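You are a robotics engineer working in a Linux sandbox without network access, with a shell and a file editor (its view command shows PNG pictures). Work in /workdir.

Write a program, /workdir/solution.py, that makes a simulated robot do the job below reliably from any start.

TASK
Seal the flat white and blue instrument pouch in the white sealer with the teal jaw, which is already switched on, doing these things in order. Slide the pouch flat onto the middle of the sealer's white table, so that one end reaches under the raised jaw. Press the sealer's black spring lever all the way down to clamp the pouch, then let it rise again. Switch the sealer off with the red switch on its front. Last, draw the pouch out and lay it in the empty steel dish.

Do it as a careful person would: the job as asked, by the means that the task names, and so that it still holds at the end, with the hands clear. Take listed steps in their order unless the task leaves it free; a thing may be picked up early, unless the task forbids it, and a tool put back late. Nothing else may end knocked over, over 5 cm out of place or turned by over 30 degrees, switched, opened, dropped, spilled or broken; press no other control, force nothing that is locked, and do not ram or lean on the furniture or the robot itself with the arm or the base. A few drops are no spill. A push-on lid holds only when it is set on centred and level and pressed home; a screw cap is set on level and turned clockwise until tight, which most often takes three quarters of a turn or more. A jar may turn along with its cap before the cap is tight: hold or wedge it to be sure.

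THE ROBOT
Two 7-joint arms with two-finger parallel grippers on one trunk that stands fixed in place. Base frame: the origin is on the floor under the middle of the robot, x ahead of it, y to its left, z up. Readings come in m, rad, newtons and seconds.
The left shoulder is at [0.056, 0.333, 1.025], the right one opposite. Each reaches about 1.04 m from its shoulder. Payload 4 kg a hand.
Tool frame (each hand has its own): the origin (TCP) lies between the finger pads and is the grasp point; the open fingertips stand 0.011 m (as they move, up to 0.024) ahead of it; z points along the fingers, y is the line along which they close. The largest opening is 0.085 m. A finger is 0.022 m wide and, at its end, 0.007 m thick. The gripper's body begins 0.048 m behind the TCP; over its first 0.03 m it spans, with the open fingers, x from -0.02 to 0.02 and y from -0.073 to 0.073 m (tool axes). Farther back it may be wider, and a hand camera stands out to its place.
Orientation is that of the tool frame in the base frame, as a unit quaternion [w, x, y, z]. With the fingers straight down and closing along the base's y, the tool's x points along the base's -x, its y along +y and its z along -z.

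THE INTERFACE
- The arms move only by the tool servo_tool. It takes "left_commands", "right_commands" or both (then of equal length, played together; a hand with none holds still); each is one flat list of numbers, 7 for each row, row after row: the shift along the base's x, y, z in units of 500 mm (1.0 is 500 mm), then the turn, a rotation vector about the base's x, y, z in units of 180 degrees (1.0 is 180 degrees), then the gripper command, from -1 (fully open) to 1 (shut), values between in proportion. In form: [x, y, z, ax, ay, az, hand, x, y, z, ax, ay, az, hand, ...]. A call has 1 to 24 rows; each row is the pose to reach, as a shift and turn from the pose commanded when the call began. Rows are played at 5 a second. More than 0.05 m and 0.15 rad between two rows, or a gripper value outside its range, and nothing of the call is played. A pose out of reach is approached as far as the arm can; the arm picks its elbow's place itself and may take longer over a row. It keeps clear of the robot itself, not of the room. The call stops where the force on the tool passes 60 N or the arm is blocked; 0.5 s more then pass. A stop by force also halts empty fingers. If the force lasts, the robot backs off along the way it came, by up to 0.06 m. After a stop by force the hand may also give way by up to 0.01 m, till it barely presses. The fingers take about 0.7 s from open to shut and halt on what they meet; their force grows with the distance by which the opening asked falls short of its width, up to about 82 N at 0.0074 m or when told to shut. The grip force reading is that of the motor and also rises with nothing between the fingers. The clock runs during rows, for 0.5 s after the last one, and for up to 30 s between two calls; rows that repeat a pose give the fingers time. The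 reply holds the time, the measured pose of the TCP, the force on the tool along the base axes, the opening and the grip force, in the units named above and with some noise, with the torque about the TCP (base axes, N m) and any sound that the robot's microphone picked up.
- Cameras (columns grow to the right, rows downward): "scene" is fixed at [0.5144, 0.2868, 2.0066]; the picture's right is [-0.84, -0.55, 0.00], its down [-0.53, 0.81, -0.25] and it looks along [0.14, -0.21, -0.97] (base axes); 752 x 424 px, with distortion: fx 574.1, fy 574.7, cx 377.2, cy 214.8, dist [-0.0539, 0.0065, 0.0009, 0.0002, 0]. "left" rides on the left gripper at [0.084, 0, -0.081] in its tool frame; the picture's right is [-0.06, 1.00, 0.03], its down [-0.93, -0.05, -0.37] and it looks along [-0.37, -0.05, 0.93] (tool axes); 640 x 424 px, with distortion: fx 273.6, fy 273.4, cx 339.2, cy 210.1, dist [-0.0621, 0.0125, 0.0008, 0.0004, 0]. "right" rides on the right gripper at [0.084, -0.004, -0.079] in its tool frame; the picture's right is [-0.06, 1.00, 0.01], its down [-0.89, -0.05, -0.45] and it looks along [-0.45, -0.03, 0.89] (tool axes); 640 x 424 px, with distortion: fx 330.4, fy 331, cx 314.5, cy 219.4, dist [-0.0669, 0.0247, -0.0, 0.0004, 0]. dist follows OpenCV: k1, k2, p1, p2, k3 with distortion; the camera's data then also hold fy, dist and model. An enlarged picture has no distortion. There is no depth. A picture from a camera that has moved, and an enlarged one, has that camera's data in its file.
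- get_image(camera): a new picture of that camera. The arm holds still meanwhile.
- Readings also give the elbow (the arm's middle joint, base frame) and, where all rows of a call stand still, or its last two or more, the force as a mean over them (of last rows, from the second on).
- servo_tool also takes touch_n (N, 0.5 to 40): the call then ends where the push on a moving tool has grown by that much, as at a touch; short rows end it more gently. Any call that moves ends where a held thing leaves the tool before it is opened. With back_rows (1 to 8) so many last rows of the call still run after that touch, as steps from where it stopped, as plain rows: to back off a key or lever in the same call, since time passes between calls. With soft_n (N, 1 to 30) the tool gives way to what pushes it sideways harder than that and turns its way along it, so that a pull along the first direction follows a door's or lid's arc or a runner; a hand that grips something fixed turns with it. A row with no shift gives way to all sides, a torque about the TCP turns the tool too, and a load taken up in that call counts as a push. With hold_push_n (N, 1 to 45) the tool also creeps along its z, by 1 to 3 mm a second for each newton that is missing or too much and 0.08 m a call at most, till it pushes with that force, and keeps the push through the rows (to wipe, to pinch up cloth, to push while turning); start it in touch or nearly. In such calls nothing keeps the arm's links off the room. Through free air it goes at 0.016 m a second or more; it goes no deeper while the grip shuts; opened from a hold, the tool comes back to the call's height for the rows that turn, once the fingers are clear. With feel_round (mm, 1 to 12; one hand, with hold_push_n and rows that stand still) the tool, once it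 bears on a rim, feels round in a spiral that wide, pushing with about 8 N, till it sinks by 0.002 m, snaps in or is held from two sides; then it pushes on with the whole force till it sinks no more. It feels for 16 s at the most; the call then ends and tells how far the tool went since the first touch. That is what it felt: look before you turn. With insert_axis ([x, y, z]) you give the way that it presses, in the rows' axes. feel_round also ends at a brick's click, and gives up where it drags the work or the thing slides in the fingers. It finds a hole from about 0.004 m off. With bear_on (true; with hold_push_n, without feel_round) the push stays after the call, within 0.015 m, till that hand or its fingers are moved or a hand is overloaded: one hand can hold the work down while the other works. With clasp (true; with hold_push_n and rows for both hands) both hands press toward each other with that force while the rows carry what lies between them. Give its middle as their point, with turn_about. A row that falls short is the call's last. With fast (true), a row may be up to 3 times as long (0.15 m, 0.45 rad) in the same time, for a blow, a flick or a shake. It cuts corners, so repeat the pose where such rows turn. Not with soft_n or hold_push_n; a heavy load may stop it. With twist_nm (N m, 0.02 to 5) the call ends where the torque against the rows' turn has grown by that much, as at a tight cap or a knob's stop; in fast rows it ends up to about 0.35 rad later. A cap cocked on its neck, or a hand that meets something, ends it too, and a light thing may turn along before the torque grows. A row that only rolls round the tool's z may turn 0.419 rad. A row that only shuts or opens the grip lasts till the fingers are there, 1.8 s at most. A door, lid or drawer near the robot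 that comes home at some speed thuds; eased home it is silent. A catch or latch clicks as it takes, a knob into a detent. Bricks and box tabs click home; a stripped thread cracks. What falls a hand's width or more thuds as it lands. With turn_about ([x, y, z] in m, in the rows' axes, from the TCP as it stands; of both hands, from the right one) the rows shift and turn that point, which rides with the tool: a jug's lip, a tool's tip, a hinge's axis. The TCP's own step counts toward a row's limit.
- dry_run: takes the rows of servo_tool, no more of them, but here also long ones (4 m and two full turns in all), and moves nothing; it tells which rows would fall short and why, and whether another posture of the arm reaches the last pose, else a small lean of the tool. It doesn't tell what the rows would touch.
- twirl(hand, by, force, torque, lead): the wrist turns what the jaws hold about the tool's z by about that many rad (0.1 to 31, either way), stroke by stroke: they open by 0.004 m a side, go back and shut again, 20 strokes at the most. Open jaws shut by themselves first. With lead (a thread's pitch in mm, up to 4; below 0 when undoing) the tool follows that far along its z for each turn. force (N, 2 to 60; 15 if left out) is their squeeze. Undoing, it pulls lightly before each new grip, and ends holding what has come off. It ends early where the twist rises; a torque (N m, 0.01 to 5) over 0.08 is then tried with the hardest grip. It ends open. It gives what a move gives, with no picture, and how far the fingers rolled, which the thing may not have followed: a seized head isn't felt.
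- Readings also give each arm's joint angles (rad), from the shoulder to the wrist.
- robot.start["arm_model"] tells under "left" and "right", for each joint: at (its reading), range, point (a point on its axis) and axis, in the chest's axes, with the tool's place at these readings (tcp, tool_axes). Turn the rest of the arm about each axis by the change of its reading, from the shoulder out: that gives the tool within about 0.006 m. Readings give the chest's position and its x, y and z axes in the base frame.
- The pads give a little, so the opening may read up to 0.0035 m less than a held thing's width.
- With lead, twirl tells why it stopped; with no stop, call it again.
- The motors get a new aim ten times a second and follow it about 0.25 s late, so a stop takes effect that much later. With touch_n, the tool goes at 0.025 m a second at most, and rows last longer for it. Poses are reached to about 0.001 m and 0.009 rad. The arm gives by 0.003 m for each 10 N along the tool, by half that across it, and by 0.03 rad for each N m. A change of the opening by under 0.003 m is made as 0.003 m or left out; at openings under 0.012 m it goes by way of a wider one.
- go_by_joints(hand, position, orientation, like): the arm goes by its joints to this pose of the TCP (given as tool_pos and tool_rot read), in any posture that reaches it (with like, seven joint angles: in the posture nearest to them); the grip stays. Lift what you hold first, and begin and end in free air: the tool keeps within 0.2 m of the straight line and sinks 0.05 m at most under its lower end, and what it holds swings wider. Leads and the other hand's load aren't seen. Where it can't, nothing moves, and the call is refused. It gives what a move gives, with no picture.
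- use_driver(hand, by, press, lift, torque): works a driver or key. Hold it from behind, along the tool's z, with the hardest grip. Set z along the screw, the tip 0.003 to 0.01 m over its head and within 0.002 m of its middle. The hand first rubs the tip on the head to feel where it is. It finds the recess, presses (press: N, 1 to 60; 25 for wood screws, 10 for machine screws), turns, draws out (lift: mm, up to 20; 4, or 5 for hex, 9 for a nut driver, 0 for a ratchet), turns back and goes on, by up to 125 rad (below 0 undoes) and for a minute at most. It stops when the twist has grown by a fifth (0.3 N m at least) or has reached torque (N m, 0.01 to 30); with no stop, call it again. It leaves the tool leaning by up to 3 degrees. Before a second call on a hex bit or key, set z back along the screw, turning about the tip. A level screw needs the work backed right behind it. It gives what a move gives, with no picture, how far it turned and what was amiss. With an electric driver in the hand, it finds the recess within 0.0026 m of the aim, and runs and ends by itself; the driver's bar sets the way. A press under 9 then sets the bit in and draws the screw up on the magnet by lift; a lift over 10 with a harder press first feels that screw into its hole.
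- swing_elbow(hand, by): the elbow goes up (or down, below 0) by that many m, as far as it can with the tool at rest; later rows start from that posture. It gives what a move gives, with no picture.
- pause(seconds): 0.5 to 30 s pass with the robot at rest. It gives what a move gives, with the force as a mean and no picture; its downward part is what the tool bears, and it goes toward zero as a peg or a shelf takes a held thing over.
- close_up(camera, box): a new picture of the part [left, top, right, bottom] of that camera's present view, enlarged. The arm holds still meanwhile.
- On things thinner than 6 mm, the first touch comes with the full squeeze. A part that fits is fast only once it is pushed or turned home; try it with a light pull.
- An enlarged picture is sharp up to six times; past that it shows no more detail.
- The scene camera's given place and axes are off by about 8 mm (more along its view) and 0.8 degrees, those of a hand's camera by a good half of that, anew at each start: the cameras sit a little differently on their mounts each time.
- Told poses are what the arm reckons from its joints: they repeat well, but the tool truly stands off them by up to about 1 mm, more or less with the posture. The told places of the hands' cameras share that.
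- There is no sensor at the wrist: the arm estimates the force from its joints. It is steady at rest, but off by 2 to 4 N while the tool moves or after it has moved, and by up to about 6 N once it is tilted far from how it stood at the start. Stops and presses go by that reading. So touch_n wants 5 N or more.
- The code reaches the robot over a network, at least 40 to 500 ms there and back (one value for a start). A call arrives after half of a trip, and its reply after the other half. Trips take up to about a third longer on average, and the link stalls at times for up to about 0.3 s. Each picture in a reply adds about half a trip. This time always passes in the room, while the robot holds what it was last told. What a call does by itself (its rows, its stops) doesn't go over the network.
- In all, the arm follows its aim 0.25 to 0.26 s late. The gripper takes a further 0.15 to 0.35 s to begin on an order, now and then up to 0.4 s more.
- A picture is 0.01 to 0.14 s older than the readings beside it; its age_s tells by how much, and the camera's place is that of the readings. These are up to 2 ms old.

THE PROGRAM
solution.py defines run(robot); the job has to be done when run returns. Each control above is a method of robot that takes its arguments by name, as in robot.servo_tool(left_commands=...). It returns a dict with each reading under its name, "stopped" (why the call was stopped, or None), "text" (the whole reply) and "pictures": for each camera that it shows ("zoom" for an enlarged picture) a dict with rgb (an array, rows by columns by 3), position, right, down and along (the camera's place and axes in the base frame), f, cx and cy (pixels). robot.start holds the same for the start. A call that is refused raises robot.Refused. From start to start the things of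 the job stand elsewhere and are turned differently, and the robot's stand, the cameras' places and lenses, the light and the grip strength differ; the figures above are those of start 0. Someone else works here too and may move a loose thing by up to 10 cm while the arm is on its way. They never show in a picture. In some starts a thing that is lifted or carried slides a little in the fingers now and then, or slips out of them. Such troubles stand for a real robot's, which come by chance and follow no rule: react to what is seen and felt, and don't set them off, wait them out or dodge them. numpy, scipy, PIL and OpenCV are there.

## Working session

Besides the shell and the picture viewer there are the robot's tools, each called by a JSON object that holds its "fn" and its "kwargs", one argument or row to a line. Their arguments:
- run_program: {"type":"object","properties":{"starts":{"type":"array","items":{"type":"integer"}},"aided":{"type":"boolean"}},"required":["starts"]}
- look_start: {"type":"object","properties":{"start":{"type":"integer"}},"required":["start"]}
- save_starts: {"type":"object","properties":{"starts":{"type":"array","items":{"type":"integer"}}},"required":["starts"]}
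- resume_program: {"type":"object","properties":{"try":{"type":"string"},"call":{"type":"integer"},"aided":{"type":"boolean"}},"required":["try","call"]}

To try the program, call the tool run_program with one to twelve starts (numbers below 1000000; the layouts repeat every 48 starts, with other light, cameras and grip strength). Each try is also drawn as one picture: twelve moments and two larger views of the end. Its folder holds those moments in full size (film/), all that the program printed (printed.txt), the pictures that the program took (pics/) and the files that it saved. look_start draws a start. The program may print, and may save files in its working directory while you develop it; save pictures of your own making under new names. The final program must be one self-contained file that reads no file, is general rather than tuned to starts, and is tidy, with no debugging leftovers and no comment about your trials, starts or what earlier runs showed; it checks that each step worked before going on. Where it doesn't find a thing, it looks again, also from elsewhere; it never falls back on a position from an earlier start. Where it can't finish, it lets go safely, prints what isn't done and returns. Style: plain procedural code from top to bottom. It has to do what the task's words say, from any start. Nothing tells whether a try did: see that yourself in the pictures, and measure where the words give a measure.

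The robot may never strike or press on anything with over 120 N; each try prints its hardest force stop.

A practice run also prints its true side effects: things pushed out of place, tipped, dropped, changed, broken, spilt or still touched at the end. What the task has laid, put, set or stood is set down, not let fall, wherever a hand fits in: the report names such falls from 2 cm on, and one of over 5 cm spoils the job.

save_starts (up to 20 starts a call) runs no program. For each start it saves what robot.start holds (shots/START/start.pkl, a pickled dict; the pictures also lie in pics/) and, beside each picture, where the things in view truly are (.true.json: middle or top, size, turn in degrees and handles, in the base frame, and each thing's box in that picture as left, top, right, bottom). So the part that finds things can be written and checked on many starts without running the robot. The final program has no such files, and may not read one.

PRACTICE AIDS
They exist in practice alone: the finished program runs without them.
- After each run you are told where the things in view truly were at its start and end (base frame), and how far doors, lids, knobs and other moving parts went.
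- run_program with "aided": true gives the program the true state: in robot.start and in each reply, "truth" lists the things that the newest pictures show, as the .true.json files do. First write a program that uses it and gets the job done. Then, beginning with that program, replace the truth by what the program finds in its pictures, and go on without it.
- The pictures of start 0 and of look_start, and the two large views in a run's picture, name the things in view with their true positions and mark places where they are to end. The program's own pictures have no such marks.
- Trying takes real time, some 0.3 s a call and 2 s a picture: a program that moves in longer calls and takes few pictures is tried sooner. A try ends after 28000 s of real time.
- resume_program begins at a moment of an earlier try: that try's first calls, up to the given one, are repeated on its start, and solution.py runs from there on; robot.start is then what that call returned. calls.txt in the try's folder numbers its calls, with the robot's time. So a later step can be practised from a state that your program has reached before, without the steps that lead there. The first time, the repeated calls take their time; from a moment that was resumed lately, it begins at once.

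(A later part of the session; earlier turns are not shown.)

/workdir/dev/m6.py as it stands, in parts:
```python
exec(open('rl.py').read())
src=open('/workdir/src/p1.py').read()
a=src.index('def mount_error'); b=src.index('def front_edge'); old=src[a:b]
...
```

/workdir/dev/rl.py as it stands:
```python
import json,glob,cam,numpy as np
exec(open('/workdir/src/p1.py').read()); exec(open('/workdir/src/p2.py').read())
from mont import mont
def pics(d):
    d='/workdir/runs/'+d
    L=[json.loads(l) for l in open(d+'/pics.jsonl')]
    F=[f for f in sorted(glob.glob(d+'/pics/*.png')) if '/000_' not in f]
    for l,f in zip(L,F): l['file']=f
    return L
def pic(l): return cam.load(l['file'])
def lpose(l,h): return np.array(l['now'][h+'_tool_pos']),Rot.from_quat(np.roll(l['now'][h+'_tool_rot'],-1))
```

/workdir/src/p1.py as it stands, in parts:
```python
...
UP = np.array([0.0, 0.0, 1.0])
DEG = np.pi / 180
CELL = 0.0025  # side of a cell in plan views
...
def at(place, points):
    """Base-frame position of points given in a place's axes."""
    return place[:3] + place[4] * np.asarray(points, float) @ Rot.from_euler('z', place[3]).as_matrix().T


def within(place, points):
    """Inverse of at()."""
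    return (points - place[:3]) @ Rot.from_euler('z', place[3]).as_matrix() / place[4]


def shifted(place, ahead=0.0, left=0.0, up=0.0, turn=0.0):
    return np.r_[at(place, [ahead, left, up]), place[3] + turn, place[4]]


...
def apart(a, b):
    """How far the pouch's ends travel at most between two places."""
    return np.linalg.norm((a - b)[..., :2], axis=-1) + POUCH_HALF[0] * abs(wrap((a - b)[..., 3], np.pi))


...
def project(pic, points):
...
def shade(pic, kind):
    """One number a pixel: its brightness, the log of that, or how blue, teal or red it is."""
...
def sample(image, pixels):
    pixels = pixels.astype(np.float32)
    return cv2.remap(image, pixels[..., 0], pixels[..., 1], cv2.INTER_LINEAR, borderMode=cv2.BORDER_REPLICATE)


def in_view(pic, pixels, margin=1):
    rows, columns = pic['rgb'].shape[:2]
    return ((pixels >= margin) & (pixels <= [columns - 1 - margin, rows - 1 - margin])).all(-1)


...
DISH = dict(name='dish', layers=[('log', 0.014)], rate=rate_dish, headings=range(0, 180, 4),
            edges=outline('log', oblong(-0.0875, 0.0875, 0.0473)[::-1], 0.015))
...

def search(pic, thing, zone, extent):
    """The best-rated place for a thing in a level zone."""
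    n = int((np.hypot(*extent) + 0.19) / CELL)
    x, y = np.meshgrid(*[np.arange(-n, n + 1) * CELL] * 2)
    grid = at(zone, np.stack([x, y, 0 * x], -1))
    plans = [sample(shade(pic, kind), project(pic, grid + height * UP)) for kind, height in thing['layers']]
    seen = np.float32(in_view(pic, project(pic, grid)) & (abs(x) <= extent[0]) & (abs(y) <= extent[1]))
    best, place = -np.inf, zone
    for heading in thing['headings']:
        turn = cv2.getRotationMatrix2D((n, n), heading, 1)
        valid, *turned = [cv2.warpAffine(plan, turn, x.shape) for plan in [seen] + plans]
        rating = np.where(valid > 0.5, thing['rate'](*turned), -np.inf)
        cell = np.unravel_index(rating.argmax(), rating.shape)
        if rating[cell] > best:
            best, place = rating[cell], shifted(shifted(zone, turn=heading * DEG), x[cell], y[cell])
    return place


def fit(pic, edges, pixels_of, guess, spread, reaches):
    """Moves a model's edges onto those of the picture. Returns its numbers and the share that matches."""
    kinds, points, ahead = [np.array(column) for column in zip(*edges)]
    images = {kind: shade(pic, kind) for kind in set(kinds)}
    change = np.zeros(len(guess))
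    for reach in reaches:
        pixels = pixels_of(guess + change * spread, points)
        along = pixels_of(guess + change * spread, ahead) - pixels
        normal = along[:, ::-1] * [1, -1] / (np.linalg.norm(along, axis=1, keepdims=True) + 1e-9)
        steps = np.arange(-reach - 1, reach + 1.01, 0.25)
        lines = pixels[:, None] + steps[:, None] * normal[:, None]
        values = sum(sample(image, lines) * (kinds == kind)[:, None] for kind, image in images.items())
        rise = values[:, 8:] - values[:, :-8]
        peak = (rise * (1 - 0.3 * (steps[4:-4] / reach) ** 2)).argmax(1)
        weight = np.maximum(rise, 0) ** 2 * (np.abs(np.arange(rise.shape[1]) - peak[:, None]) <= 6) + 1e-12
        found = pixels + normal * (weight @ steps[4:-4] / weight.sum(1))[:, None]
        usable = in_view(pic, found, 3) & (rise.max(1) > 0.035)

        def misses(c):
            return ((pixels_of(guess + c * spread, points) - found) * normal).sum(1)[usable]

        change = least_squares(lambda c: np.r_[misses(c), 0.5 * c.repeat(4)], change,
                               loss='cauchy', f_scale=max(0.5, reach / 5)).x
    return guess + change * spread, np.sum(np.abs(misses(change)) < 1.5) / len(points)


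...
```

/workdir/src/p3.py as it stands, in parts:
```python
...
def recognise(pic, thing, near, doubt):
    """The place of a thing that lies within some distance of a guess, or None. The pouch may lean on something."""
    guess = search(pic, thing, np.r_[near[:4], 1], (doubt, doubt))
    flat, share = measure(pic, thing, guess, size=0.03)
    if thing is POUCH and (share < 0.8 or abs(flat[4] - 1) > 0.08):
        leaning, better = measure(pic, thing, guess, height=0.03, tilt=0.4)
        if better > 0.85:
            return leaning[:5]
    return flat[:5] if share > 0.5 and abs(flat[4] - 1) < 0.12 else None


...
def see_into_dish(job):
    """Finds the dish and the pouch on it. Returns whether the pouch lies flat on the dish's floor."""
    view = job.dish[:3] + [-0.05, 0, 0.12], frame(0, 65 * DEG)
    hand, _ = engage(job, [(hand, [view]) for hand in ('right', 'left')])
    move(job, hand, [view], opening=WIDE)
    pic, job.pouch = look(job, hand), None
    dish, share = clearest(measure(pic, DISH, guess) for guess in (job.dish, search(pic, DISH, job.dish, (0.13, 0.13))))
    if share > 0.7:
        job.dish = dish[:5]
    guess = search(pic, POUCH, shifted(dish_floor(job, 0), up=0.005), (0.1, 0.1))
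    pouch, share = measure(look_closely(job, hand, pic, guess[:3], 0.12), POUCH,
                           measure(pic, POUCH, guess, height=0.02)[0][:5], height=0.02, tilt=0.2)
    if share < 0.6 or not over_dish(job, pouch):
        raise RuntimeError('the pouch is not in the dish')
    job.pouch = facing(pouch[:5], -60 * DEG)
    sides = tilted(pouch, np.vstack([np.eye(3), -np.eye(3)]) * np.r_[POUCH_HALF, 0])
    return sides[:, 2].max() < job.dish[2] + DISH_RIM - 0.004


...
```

View /workdir/runs/037_start8/film.png

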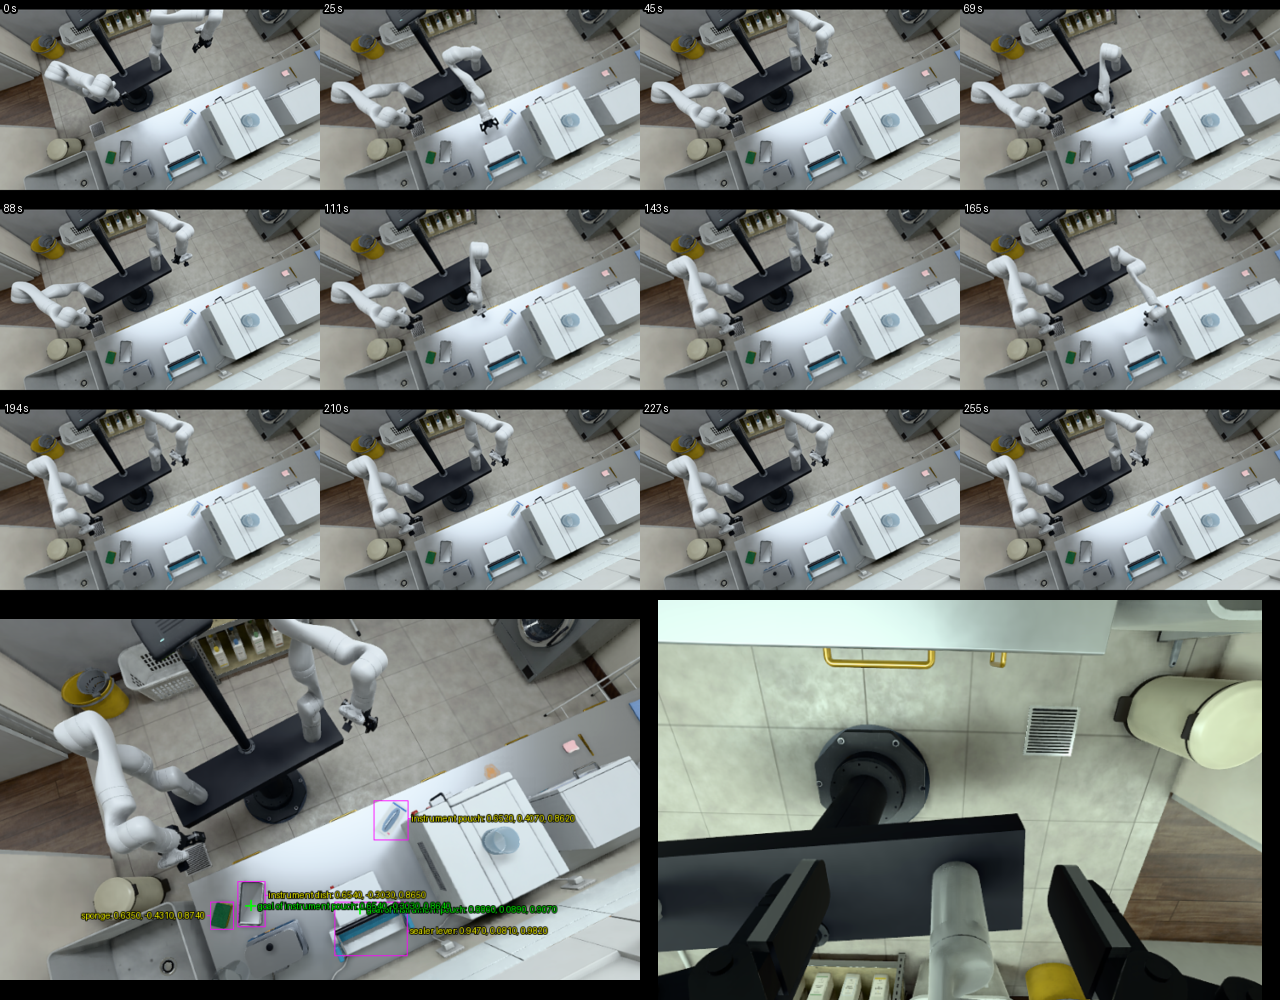

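```bash
cd /workdir; grep -A1 "find/look_closely" runs/037_start3/log.txt | grep -v '^--' | cut -c1-170 | head -16; cd dev; cat mont.py; cat > t2.py <<'E'
from rl import *
L=[l for l in pics('037_start3') if 'lay_in_dish/find' in l['where']][:2]
print([l['file'] for l in L])
a=cv2.imread(L[0]['file']); b=cv2.imread(L[1]['file']); print(a.shape,b.shape)
a=cv2.resize(a,None,fx=560/a.shape[0],fy=560/a.shape[0]); b=cv2.resize(b,None,fx=560/b.shape[0],fy=560/b.shape[0])
cv2.imwrite('/tmp/a.png',np.hstack([a,b]))
E
python3 t2.py
```

```text
4 measure_sealer/find/look_closely close_up scene P [0.634, 0.341, 0.87] -83.0 0 [0.866, 0.875] D [0.582, -0.206, 0.874] 8.0
   MEASURE sealer [0.8579 0.2304 0.9099] hd 2.9 sc 0.994 tilt 0.0 0.0 share 0.61 err [-3.1  1.4 -6.1] -0.1
20 measure_counter/find/look_closely close_up scene P [0.634, 0.341, 0.87] -83.0 0 [0.866, 0.875] D [0.582, -0.206, 0.874] 8.0
   MEASURE pouch [0.6381 0.3409 0.8651] hd 277.5 sc 0.992 tilt 0.0 0.0 share 1.00 err [ 4.1 -0.1 -0.9] 0.5
22 measure_counter/find/look_closely close_up scene P [0.634, 0.341, 0.87] -83.0 0 [0.866, 0.875] D [0.582, -0.206, 0.874] 8.0
   MEASURE dish [ 0.5896 -0.201   0.8651] hd 8.5 sc 0.991 tilt 0.0 0.0 share 1.00 err [ 7.6  5.  -0.9] 0.5
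47 seal_pouch/insert_pouch/find/look_closely close_up scene P [0.634, 0.341, 0.87] -83.0 0 [0.866, 0.875] D [0.582, -0.206, 0.874] 8.0
   MEASURE dish [ 0.5896 -0.201   0.8651] hd 8.5 sc 0.991 tilt 0.0 0.0 share 1.00 err [ 7.6  5.  -0.9] 0.5
49 seal_pouch/insert_pouch/locate_pouch/find/look_closely close_up scene P [0.634, 0.341, 0.87] -83.0 0 [0.866, 0.875] D [0.582, -0.206, 0.874] 8.0
   MEASURE pouch [0.6381 0.3409 0.8651] hd 277.6 sc 0.992 tilt 0.0 0.0 share 1.00 err [ 4.1 -0.1 -0.9] 0.6
160 lay_in_dish/find/look_closely close_up scene P [0.803, 0.226, 0.92] 2.0 0 [0.916, 0.925] D [0.582, -0.206, 0.874] 8.0
   MEASURE dish [0.84   0.1622 0.8651] hd 2.9 sc 0.978 tilt 0.0 0.0 share 0.24 err [258.  368.2  -0.9] -5.1
164 lay_in_dish/find/look_closely close_up left P [0.803, 0.226, 0.92] 2.0 0 [0.916, 0.925] D [0.582, -0.206, 0.874] 8.0
   MEASURE dish [0.443  0.2042 0.8651] hd 92.3 sc 1.106 tilt 0.0 0.0 share 0.83 err [-139.   410.2   -0.9] 84.3
191 lay_in_dish/locate_pouch/find/look_closely close_up scene P [0.804, 0.225, 0.92] 1.0 0 [0.916, 0.925] D [0.582, -0.206, 0.874] 8.0
   MEASURE pouch [0.8115 0.2282 0.8651] hd 1.6 sc 1.034 tilt 0.0 0.0 share 1.00 err [  7.5   3.2 -50.9] 0.6
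import cv2,sys,numpy as np
def mont(files,out,cols=3,scale=1):
    ims=[cv2.imread(f) if isinstance(f,str) else f for f in files]
    h=max(i.shape[0] for i in ims);w=max(i.shape[1] for i in ims)
    rows=(len(ims)+cols-1)//cols
    M=np.zeros((rows*h,cols*w,3),np.uint8)
    for k,i in enumerate(ims):
        i=i.copy()
        if isinstance(files[k],str): cv2.putText(i,files[k][-34:],(5,15),0,0.5,(0,0,255),1)
        M[k//cols*h:k//cols*h+i.shape[0],k%cols*w:k%cols*w+i.shape[1]]=i
    if scale!=1: M=cv2.resize(M,None,fx=scale,fy=scale,interpolation=cv2.INTER_AREA if scale<1 else cv2.INTER_CUBIC)
    cv2.imwrite(out,M)
if __name__=='__main__':
    mont(sys.argv[4:],sys.argv[1],int(sys.argv[2]),float(sys.argv[3]))
['/workdir/runs/037_start3/pics/194_scene.png', '/workdir/runs/037_start3/pics/195_zoom.png']
(424, 752, 3) (421, 752, 3)
```

View /tmp/a.png

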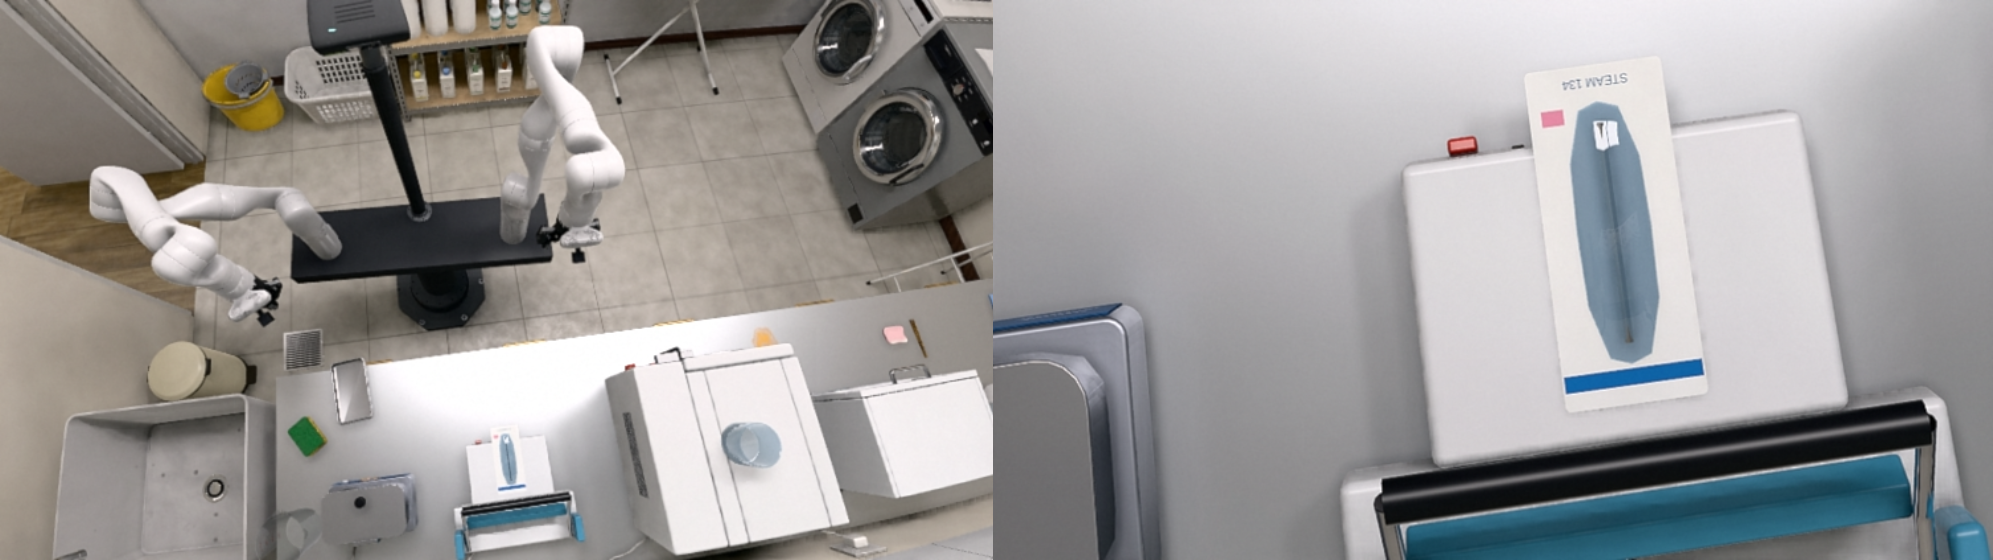

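```bash
cd /workdir/dev; ls ../shots | tr '\n' ' '; cat > t3.py <<'E'
from rl import *
import re
done=set()
for d in sorted(glob.glob('/workdir/runs/03[3-7]*')+glob.glob('/workdir/runs/028*')+glob.glob('/workdir/runs/022*')):
    s=int(d.split('start')[1])
    if s in done: continue
    T=open(d+'/log.txt').read(); m=re.findall(r'EDGE \[(.*?)\]',T)
    if not m: continue
    done.add(s); E=np.array(m[-1].split(),float)
    L=[json.loads(l) for l in open(d+'/pics.jsonl')]; t=L[-1]['truth']; t0=L[0]['truth']
    S=within(E,np.array(t['sealer table']['top'])); P=within(E,np.array(t0['instrument pouch']['centre'])); D=within(E,np.array(t0['instrument dish']['centre']))
    g=lambda k:(within(E,np.array(t[k]['centre']))-[0,S[1],0]).round(3) if k in t else None
    print(s,'S d %.3f y %.2f'%(S[0],t['sealer table']['top'][1]),'P',(P-[0,S[1],0])[:2].round(3),'D',(D-[0,S[1],0])[:2].round(3),'valve',g('autoclave vent valve'),'bath',g('ultrasonic bath'),'auto',g('autoclave'))
    if 'autoclave' in t: A=t['autoclave']
    if 'ultrasonic bath' in t: B=t['ultrasonic bath']
print(A,B,t['autoclave vent valve'])
E
python3 t3.py; cd ..; grep -h -A1 "find/look_closely close_up scene" runs/03[3-7]*/log.txt | grep "MEASURE dish" | sed -E 's/.*sc (\S+).*share (\S+).*/\2/' | sort | uniq -c | tr '\n' ' '
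```

```text
0 1 10 11 12 13 14 15 16 17 18 19 2 20 21 22 23 24 25 26 27 28 29 3 30 31 32 33 34 35 4 5 6 7 8 9 10 S d 0.369 y 0.19 P [0.153 0.178] D [ 0.105 -0.343] valve [0.123 0.37  0.083] bath [ 0.385 -0.37   0.063] auto [0.323 0.511 0.171]
21 S d 0.381 y 0.06 P [0.192 0.211] D [ 0.202 -0.306] valve [0.124 0.373 0.086] bath [ 0.386 -0.368  0.066] auto [0.323 0.513 0.173]
31 S d 0.351 y 0.23 P [ 0.115 -0.285] D [ 0.079 -0.607] valve [0.125 0.264 0.085] bath [ 0.386 -0.476  0.065] auto [0.324 0.404 0.173]
7 S d 0.370 y 0.15 P [0.067 0.042] D [ 0.076 -0.246] valve [0.124 0.37  0.085] bath [ 0.387 -0.369  0.065] auto None
8 S d 0.370 y 0.09 P [0.141 0.197] D [ 0.185 -0.416] valve [0.124 0.369 0.085] bath [ 0.387 -0.371  0.065] auto [0.324 0.509 0.173]
9 S d 0.370 y 0.20 P [ 0.074 -0.157] D [ 0.187 -0.319] valve [0.125 0.37  0.086] bath [ 0.386 -0.37   0.066] auto None
0 S d 0.377 y 0.28 P [ 0.048 -0.002] D [ 0.077 -0.478] valve [0.124 0.327 0.085] bath [ 0.386 -0.412  0.066] auto [0.324 0.468 0.173]
11 S d 0.371 y 0.16 P [0.205 0.11 ] D [ 0.127 -0.216] valve [0.126 0.371 0.085] bath [ 0.387 -0.37   0.065] auto [0.325 0.511 0.172]
12 S d 0.371 y 0.05 P [0.135 0.212] D [ 0.155 -0.351] valve [0.126 0.37  0.085] bath [ 0.386 -0.37   0.065] auto [0.325 0.51  0.173]
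13 S d 0.351 y 0.23 P [0.175 0.12 ] D [ 0.177 -0.379] valve [0.124 0.369 0.085] bath [ 0.386 -0.371  0.065] auto [0.323 0.509 0.172]
14 S d 0.371 y 0.25 P [0.07  0.078] D [ 0.078 -0.422] valve [0.126 0.37  0.084] bath [ 0.387 -0.37   0.064] auto [0.325 0.51  0.172]
20 S d 0.370 y 0.26 P [0.063 0.024] D [ 0.232 -0.308] valve [0.124 0.37  0.084] bath [ 0.386 -0.37   0.064] auto [0.324 0.51  0.172]
15 S d 0.370 y 0.21 P [ 0.156 -0.02 ] D [ 0.118 -0.364] valve [0.125 0.37  0.086] bath [ 0.386 -0.37   0.066] auto [0.324 0.51  0.173]
16 S d 0.369 y 0.22 P [ 0.128 -0.131] D [ 0.129 -0.398] valve [0.121 0.369 0.084] bath [ 0.388 -0.371  0.064] auto [0.32  0.509 0.172]
17 S d 0.371 y 0.14 P [0.074 0.06 ] D [ 0.23  -0.301] valve [0.125 0.37  0.084] bath [ 0.387 -0.37   0.064] auto [0.324 0.51  0.172]
18 S d 0.371 y 0.14 P [ 0.121 -0.122] D [ 0.137 -0.316] valve [0.125 0.37  0.085] bath [ 0.387 -0.37   0.065] auto [0.324 0.51  0.173]
19 S d 0.370 y 0.23 P [0.098 0.026] D [ 0.139 -0.267] valve [0.125 0.371 0.085] bath [ 0.386 -0.37   0.065] auto [0.325 0.511 0.173]
22 S d 0.313 y 0.10 P [0.075 0.012] D [ 0.135 -0.344] valve [0.124 0.36  0.083] bath [ 0.385 -0.38   0.063] auto [0.325 0.5   0.171]
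23 S d 0.370 y 0.16 P [0.144 0.016] D [ 0.174 -0.332] valve [0.124 0.37  0.085] bath [ 0.386 -0.37   0.065] auto [0.325 0.51  0.173]
24 S d 0.364 y 0.09 P [0.081 0.076] D [ 0.204 -0.347] valve [0.124 0.37  0.085] bath [ 0.386 -0.37   0.065] auto [0.324 0.51  0.173]
25 S d 0.358 y 0.12 P [0.108 0.067] D [ 0.136 -0.296] valve [0.124 0.345 0.085] bath [ 0.387 -0.394  0.065] auto [0.324 0.485 0.173]
26 S d 0.357 y 0.21 P [0.101 0.139] D [ 0.182 -0.357] valve [0.124 0.354 0.085] bath [ 0.386 -0.386  0.065] auto [0.324 0.494 0.173]
27 S d 0.370 y 0.13 P [ 0.149 -0.139] D [ 0.154 -0.336] valve [0.124 0.37  0.084] bath [ 0.386 -0.369  0.064] auto [0.324 0.51  0.171]
28 S d 0.366 y 0.14 P [ 0.059 -0.026] D [ 0.173 -0.31 ] valve [0.125 0.356 0.085] bath [ 0.386 -0.384  0.065] auto [0.324 0.496 0.173]
29 S d 0.370 y 0.20 P [0.117 0.077] D [ 0.184 -0.289] valve [0.125 0.37  0.085] bath [ 0.387 -0.37   0.065] auto [0.325 0.51  0.172]
30 S d 0.371 y 0.21 P [ 0.143 -0.089] D [ 0.2   -0.398] valve [0.124 0.37  0.086] bath [ 0.386 -0.37   0.066] auto [0.323 0.51  0.174]
32 S d 0.370 y 0.25 P [0.124 0.186] D [ 0.119 -0.398] valve [0.126 0.37  0.085] bath [ 0.387 -0.369  0.065] auto [0.325 0.51  0.173]
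33 S d 0.369 y 0.28 P [ 0.063 -0.098] D [ 0.155 -0.357] valve [0.124 0.369 0.085] bath [ 0.386 -0.37   0.065] auto [0.323 0.509 0.173]
34 S d 0.383 y 0.09 P [0.185 0.074] D [ 0.086 -0.145] valve [0.125 0.43  0.086] bath [ 0.386 -0.31   0.066] auto None
35 S d 0.388 y 0.19 P [ 0.122 -0.146] D [ 0.079 -0.413] valve [0.124 0.342 0.085] bath [ 0.388 -0.398  0.065] auto [0.324 0.481 0.173]
1 S d 0.345 y 0.12 P [0.119 0.161] D [ 0.046 -0.283] valve [0.124 0.378 0.084] bath [ 0.386 -0.362  0.065] auto [0.325 0.518 0.172]
2 S d 0.351 y 0.21 P [ 0.071 -0.069] D [ 0.097 -0.271] valve [0.124 0.291 0.084] bath [ 0.387 -0.449  0.064] auto [0.323 0.431 0.172]
3 S d 0.370 y 0.23 P [0.148 0.122] D [ 0.072 -0.422] valve [0.124 0.369 0.086] bath [ 0.386 -0.37   0.066] auto [0.325 0.51  0.173]
4 S d 0.370 y 0.17 P [ 0.102 -0.198] D [ 0.139 -0.389] valve [0.125 0.37  0.085] bath [ 0.386 -0.371  0.066] auto [0.325 0.51  0.173]
5 S d 0.358 y 0.14 P [0.1   0.029] D [ 0.076 -0.214] valve [0.124 0.405 0.085] bath [ 0.386 -0.335  0.065] auto None
6 S d 0.370 y 0.27 P [ 0.08  -0.118] D [ 0.081 -0.383] valve [0.126 0.371 0.085] bath [ 0.387 -0.369  0.065] auto [0.325 0.51  0.173]
{'name': 'autoclave', 'centre': [0.761, 0.776, 1.029], 'size': [0.4, 0.422, 0.345], 'yaw': -84.0, 'tilt': 0, 'foot_top_z': [0.856, 1.201]} {'name': 'ultrasonic bath', 'centre': [0.909, -0.093, 0.921], 'size': [0.22, 0.138, 0.13], 'yaw': -84.0, 'tilt': 0, 'foot_top_z': [0.856, 0.986]} {'name': 'autoclave vent valve', 'centre': [0.576, 0.618, 0.941], 'handles': [[0.573, 0.617, 0.941]], 'moves': 'turns', 'axis': [1.0, 0.1, 0.0], 'pivot': [0.585, 0.618, 0.941], 'now': 0.0, 'shut_open': [0.0, 90.0]}
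      1 0.23       1 0.24       1 0.25       1 0.28       1 0.29       1 0.32       1 0.34       3 0.67       1 0.70       1 0.92       1 0.95       5 0.97       1 0.98       2 0.99      95 1.00 
```

```bash
cd /workdir; grep -A1 "find/look_closely close_up scene" runs/03[3-7]*/log.txt | grep "MEASURE dish" | grep -E "share 0\.[2-8]" | cut -c1-160; python3 - <<'E'
p='/workdir/src/p1.py'; s=open(p).read()
a=s.index("def search("); b=s.index("def fit(")
s=s[:a]+'''def search(pic, thing, zone, extent):
    """The best-rated places for a thing in a level zone, best first and well apart."""
    n = int((np.hypot(*extent) + 0.19) / CELL)
    x, y = np.meshgrid(*[np.arange(-n, n + 1) * CELL] * 2)
    grid = at(zone, np.stack([x, y, 0 * x], -1))
    plans = [sample(shade(pic, kind), project(pic, grid + height * UP)) for kind, height in thing['layers']]
    seen = np.float32(in_view(pic, project(pic, grid)) & (abs(x) <= extent[0]) & (abs(y) <= extent[1]))
    peaks, places = [], []
    for heading in thing['headings']:
        turn = cv2.getRotationMatrix2D((n, n), heading, 1)
        valid, *turned = [cv2.warpAffine(plan, turn, x.shape) for plan in [seen] + plans]
        rating = np.where(valid > 0.5, thing['rate'](*turned), np.float32(-np.inf))
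        for _ in range(3):
            _, best, _, (column, row) = cv2.minMaxLoc(rating)
            if best > -1:
                peaks.append((best, shifted(shifted(zone, turn=heading * DEG), x[row, column], y[row, column])))
                cv2.circle(rating, (column, row), 24, -1, cv2.FILLED)
    for _, place in sorted(peaks, key=lambda peak: -peak[0]):
        if all(apart(place, other) > 0.06 for other in places):
            places.append(place)
    return places or [zone]


'''+s[b:]
open(p,'w').write(s)

p='/workdir/src/p3.py'; s=open(p).read()
s=s.replace("guess = search(pic, thing, np.r_[near[:4], 1], (doubt, doubt))\n","guess = search(pic, thing, np.r_[near[:4], 1], (doubt, doubt))[0]\n")
s=s.replace("search(pic, DISH, job.dish, (0.13, 0.13))))","search(pic, DISH, job.dish, (0.13, 0.13))[0]))")
s=s.replace("up=0.005), (0.1, 0.1))\n","up=0.005), (0.1, 0.1))[0]\n")
open(p,'w').write(s)
E
grep -n "search(" src/p3.py
```

```text
runs/033_start7/log.txt-   MEASURE dish [ 0.5437 -0.1132  0.8593] hd 47.3 sc 1.006 tilt 0.0 0.0 share 0.67 err [-15.3 -20.2  -0.7] 0.3
runs/033_start7/log.txt-   MEASURE dish [ 0.5437 -0.1132  0.8593] hd 47.3 sc 1.006 tilt 0.0 0.0 share 0.67 err [-15.3 -20.2  -0.7] 0.3
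runs/033_start7/log.txt-   MEASURE dish [ 0.5436 -0.1132  0.8593] hd 47.4 sc 1.006 tilt 0.0 0.0 share 0.67 err [-15.4 -20.2  -0.7] 0.4
runs/034_start24/log.txt-   MEASURE dish [0.8044 0.0218 0.8512] hd 175.0 sc 1.096 tilt 0.0 0.0 share 0.23 err [1.294e+02 2.668e+02 2.000e-01] -9.0
runs/035_start32/log.txt-   MEASURE dish [ 0.6258 -0.1867  0.8635] hd 120.4 sc 1.016 tilt 0.0 0.0 share 0.70 err [  2.8 -26.7  -0.5] 0.4
runs/037_start3/log.txt-   MEASURE dish [0.84   0.1622 0.8651] hd 2.9 sc 0.978 tilt 0.0 0.0 share 0.24 err [258.  368.2  -0.9] -5.1
runs/037_start3/log.txt-   MEASURE dish [0.8441 0.1633 0.8651] hd 3.0 sc 0.931 tilt 0.0 0.0 share 0.29 err [262.1 369.3  -0.9] -5.0
runs/037_start3/log.txt-   MEASURE dish [0.8442 0.1633 0.8651] hd 3.1 sc 0.931 tilt 0.0 0.0 share 0.28 err [262.2 369.3  -0.9] -4.9
runs/037_start3/log.txt-   MEASURE dish [0.84   0.1623 0.8651] hd 2.9 sc 0.978 tilt 0.0 0.0 share 0.25 err [258.  368.3  -0.9] -5.1
runs/037_start3/log.txt-   MEASURE dish [0.8443 0.1604 0.8651] hd 3.0 sc 0.931 tilt 0.0 0.0 share 0.34 err [262.3 366.4  -0.9] -5.0
runs/037_start3/log.txt-   MEASURE dish [0.8444 0.158  0.8651] hd 3.1 sc 0.931 tilt 0.0 0.0 share 0.32 err [262.4 364.   -0.9] -4.9
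17:    guess = search(pic, thing, np.r_[near[:4], 1], (doubt, doubt))[0]
34:            place = search(pic, thing, zone, extent)
387:    dish, share = clearest(measure(pic, DISH, guess) for guess in (job.dish, search(pic, DISH, job.dish, (0.13, 0.13))[0]))
390:    guess = search(pic, POUCH, shifted(dish_floor(job, 0), up=0.005), (0.1, 0.1))[0]
```

```bash
cd /workdir; cat > dev/t4.py <<'E'
import glob,re,json,numpy as np
R=[];S=[];first=0
for d in sorted(glob.glob('/workdir/runs/03[3-7]*')):
    L=open(d+'/log.txt').read().split('\n'); T=[l for l in L if '/touch ser' in l]
    for a,b in zip(T,T[1:]):
        if int(b.split()[0])==int(a.split()[0])+1:
            z=[json.loads(re.search(r'(\[.*?\])',l).group(1))[2] for l in (a,b)]
            (R if 'drag' in a else S).append((round((z[0]-z[1])*1000,1),d[14:],a.split()[0],a.split()[1][:12]))
    for i,l in enumerate(L):
        if '/touch ser' in l and 'stopped' in l:
            p=[k for k in L[:i] if re.match(r'\d+ ',k)][-1]
            if '/touch ser' not in p: print('first-phase stop',d[14:],l[:140])
    m=[l for l in L if 'MEASURE sealer' in l]
    print(d[14:],re.search(r'sc \S+',m[10]).group(0),re.search(r'share.*',m[10]).group(0)) if len(m)>10 and abs(float(re.search(r'sc (\S+)',m[10]).group(1))-1)>.008 else 0
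R.sort(); print(len(R),R[:8],R[-4:],np.percentile([r[0] for r in R],[5,50,95]))
print(sorted(s for s in S if 'switch' in s[3])[:3])
E
python3 dev/t4.py; grep -A60 DROP runs/037_start4/log.txt | grep -E "TRUE|MEASURE pouch|take" | cut -c1-170 | head -24
```

```text
033_start10 sc 0.990 share 1.00 err [-4.   0.   1.5] -0.4
034_start22 sc 0.992 share 1.00 err [-3.6  3.2  1.2] 0.5
244 [(8.8, '035_start28', '54', 'seal_pouch/i'), (10.5, '033_start15', '91', 'seal_pouch/i'), (10.6, '037_start4', '185', 'lay_in_dish/'), (10.8, '033_start21', '79', 'seal_pouch/i'), (10.8, '037_start4', '178', 'lay_in_dish/'), (10.9, '033_start21', '69', 'seal_pouch/i'), (11.3, '033_start21', '62', 'seal_pouch/i'), (11.4, '033_start10', '150', 'lay_in_dish/')] [(16.9, '037_start8', '69', 'seal_pouch/i'), (17.2, '033_start21', '52', 'seal_pouch/i'), (17.2, '035_start27', '55', 'seal_pouch/i'), (17.7, '035_start32', '197', 'lay_in_dish/')] [11.715 13.3   15.5  ]
[(6.6, '033_start7', '131', 'switch_off/t'), (6.8, '035_start27', '131', 'switch_off/t'), (7.0, '034_start18', '112', 'switch_off/t')]
      TRUE [0.713, 0.103, 0.892] 188.0 22 [0.853, 0.931] intool [  5. -65.  95.]
      TRUE [0.696, 0.108, 0.888] 182.0 20 [0.853, 0.922] intool [ 14. -75.  83.]
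      TRUE [0.686, 0.111, 0.886] 179.0 19 [0.853, 0.918] intool [ 20. -81.  75.]
      TRUE [0.68, 0.113, 0.884] 178.0 18 [0.853, 0.915] intool [ 65.   1. 231.]
      TRUE [0.676, 0.113, 0.884] 178.0 18 [0.853, 0.914] intool [ 68.  -9. 254.]
      TRUE [0.67, 0.113, 0.883] 178.0 17 [0.853, 0.912] intool [181. 497. 250.]
   MEASURE pouch [0.6619 0.1037 0.8532] hd 175.4 sc 1.006 tilt 0.0 0.0 share 0.82 err [-8.1 -9.3  0.2] -2.6
   MEASURE pouch [0.6714 0.1177 0.8532] hd 180.7 sc 1.024 tilt 0.0 0.0 share 0.57 err [1.4 4.7 0.2] 2.7
   MEASURE pouch [0.6709 0.1141 0.8769] hd 178.4 sc 1.000 tilt 17.0 -0.1 share 1.00 err [ 0.9  1.1 23.9] 0.4
      TRUE [0.676, 0.112, 0.882] 178.0 19 [0.851, 0.914] intool [ 5.  1. 24.]
   MEASURE pouch [0.6696 0.1122 0.8769] hd 177.8 sc 1.000 tilt 0.0 0.0 share 0.30 err [-6.4  0.2 25.9] -0.2
      TRUE [0.677, 0.113, 0.883] 178.0 18 [0.853, 0.914] intool [ 6.  1. 44.]
      TRUE [0.672, 0.113, 0.883] 178.0 18 [0.853, 0.913] intool [ 1.  0. 91.]
   MEASURE pouch [0.675  0.1164 0.8532] hd 179.3 sc 1.043 tilt 0.0 0.0 share 0.54 err [4.  3.4 0.2] 1.3
   MEASURE pouch [0.6722 0.1142 0.8766] hd 178.5 sc 1.000 tilt 17.4 -0.2 share 1.00 err [ 1.2  1.2 23.6] 0.5
      TRUE [0.67, 0.113, 0.882] 178.0 17 [0.853, 0.912] intool [-3.  2. 35.]
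      TRUE [0.678, 0.113, 0.883] 178.0 19 [0.851, 0.915] intool [ 5.  0. 24.]
      TRUE [0.642, 0.063, 0.857] 174.0 1 [0.851, 0.864] intool [57. -9. 24.]
      TRUE [0.64, 0.063, 0.858] 174.0 0 [0.853, 0.863] intool [59. -8. 38.]
      TRUE [0.64, 0.063, 0.858] 174.0 0 [0.853, 0.862] intool [54. -8. 93.]
   MEASURE pouch [0.6396 0.0643 0.8532] hd 173.7 sc 0.997 tilt 0.0 0.0 share 0.89 err [-0.4  1.3  0.2] -0.3
   MEASURE pouch [0.6397 0.0644 0.8532] hd 173.7 sc 0.996 tilt 0.0 0.0 share 1.00 err [-0.3  1.4  0.2] -0.3
      TRUE [0.64, 0.063, 0.858] 174.0 0 [0.853, 0.863] intool [-0.  1. 22.]
   MEASURE pouch [0.6398 0.0642 0.8532] hd 173.8 sc 0.996 tilt 0.0 0.0 share 0.90 err [-0.2  1.2  0.2] -0.2
```

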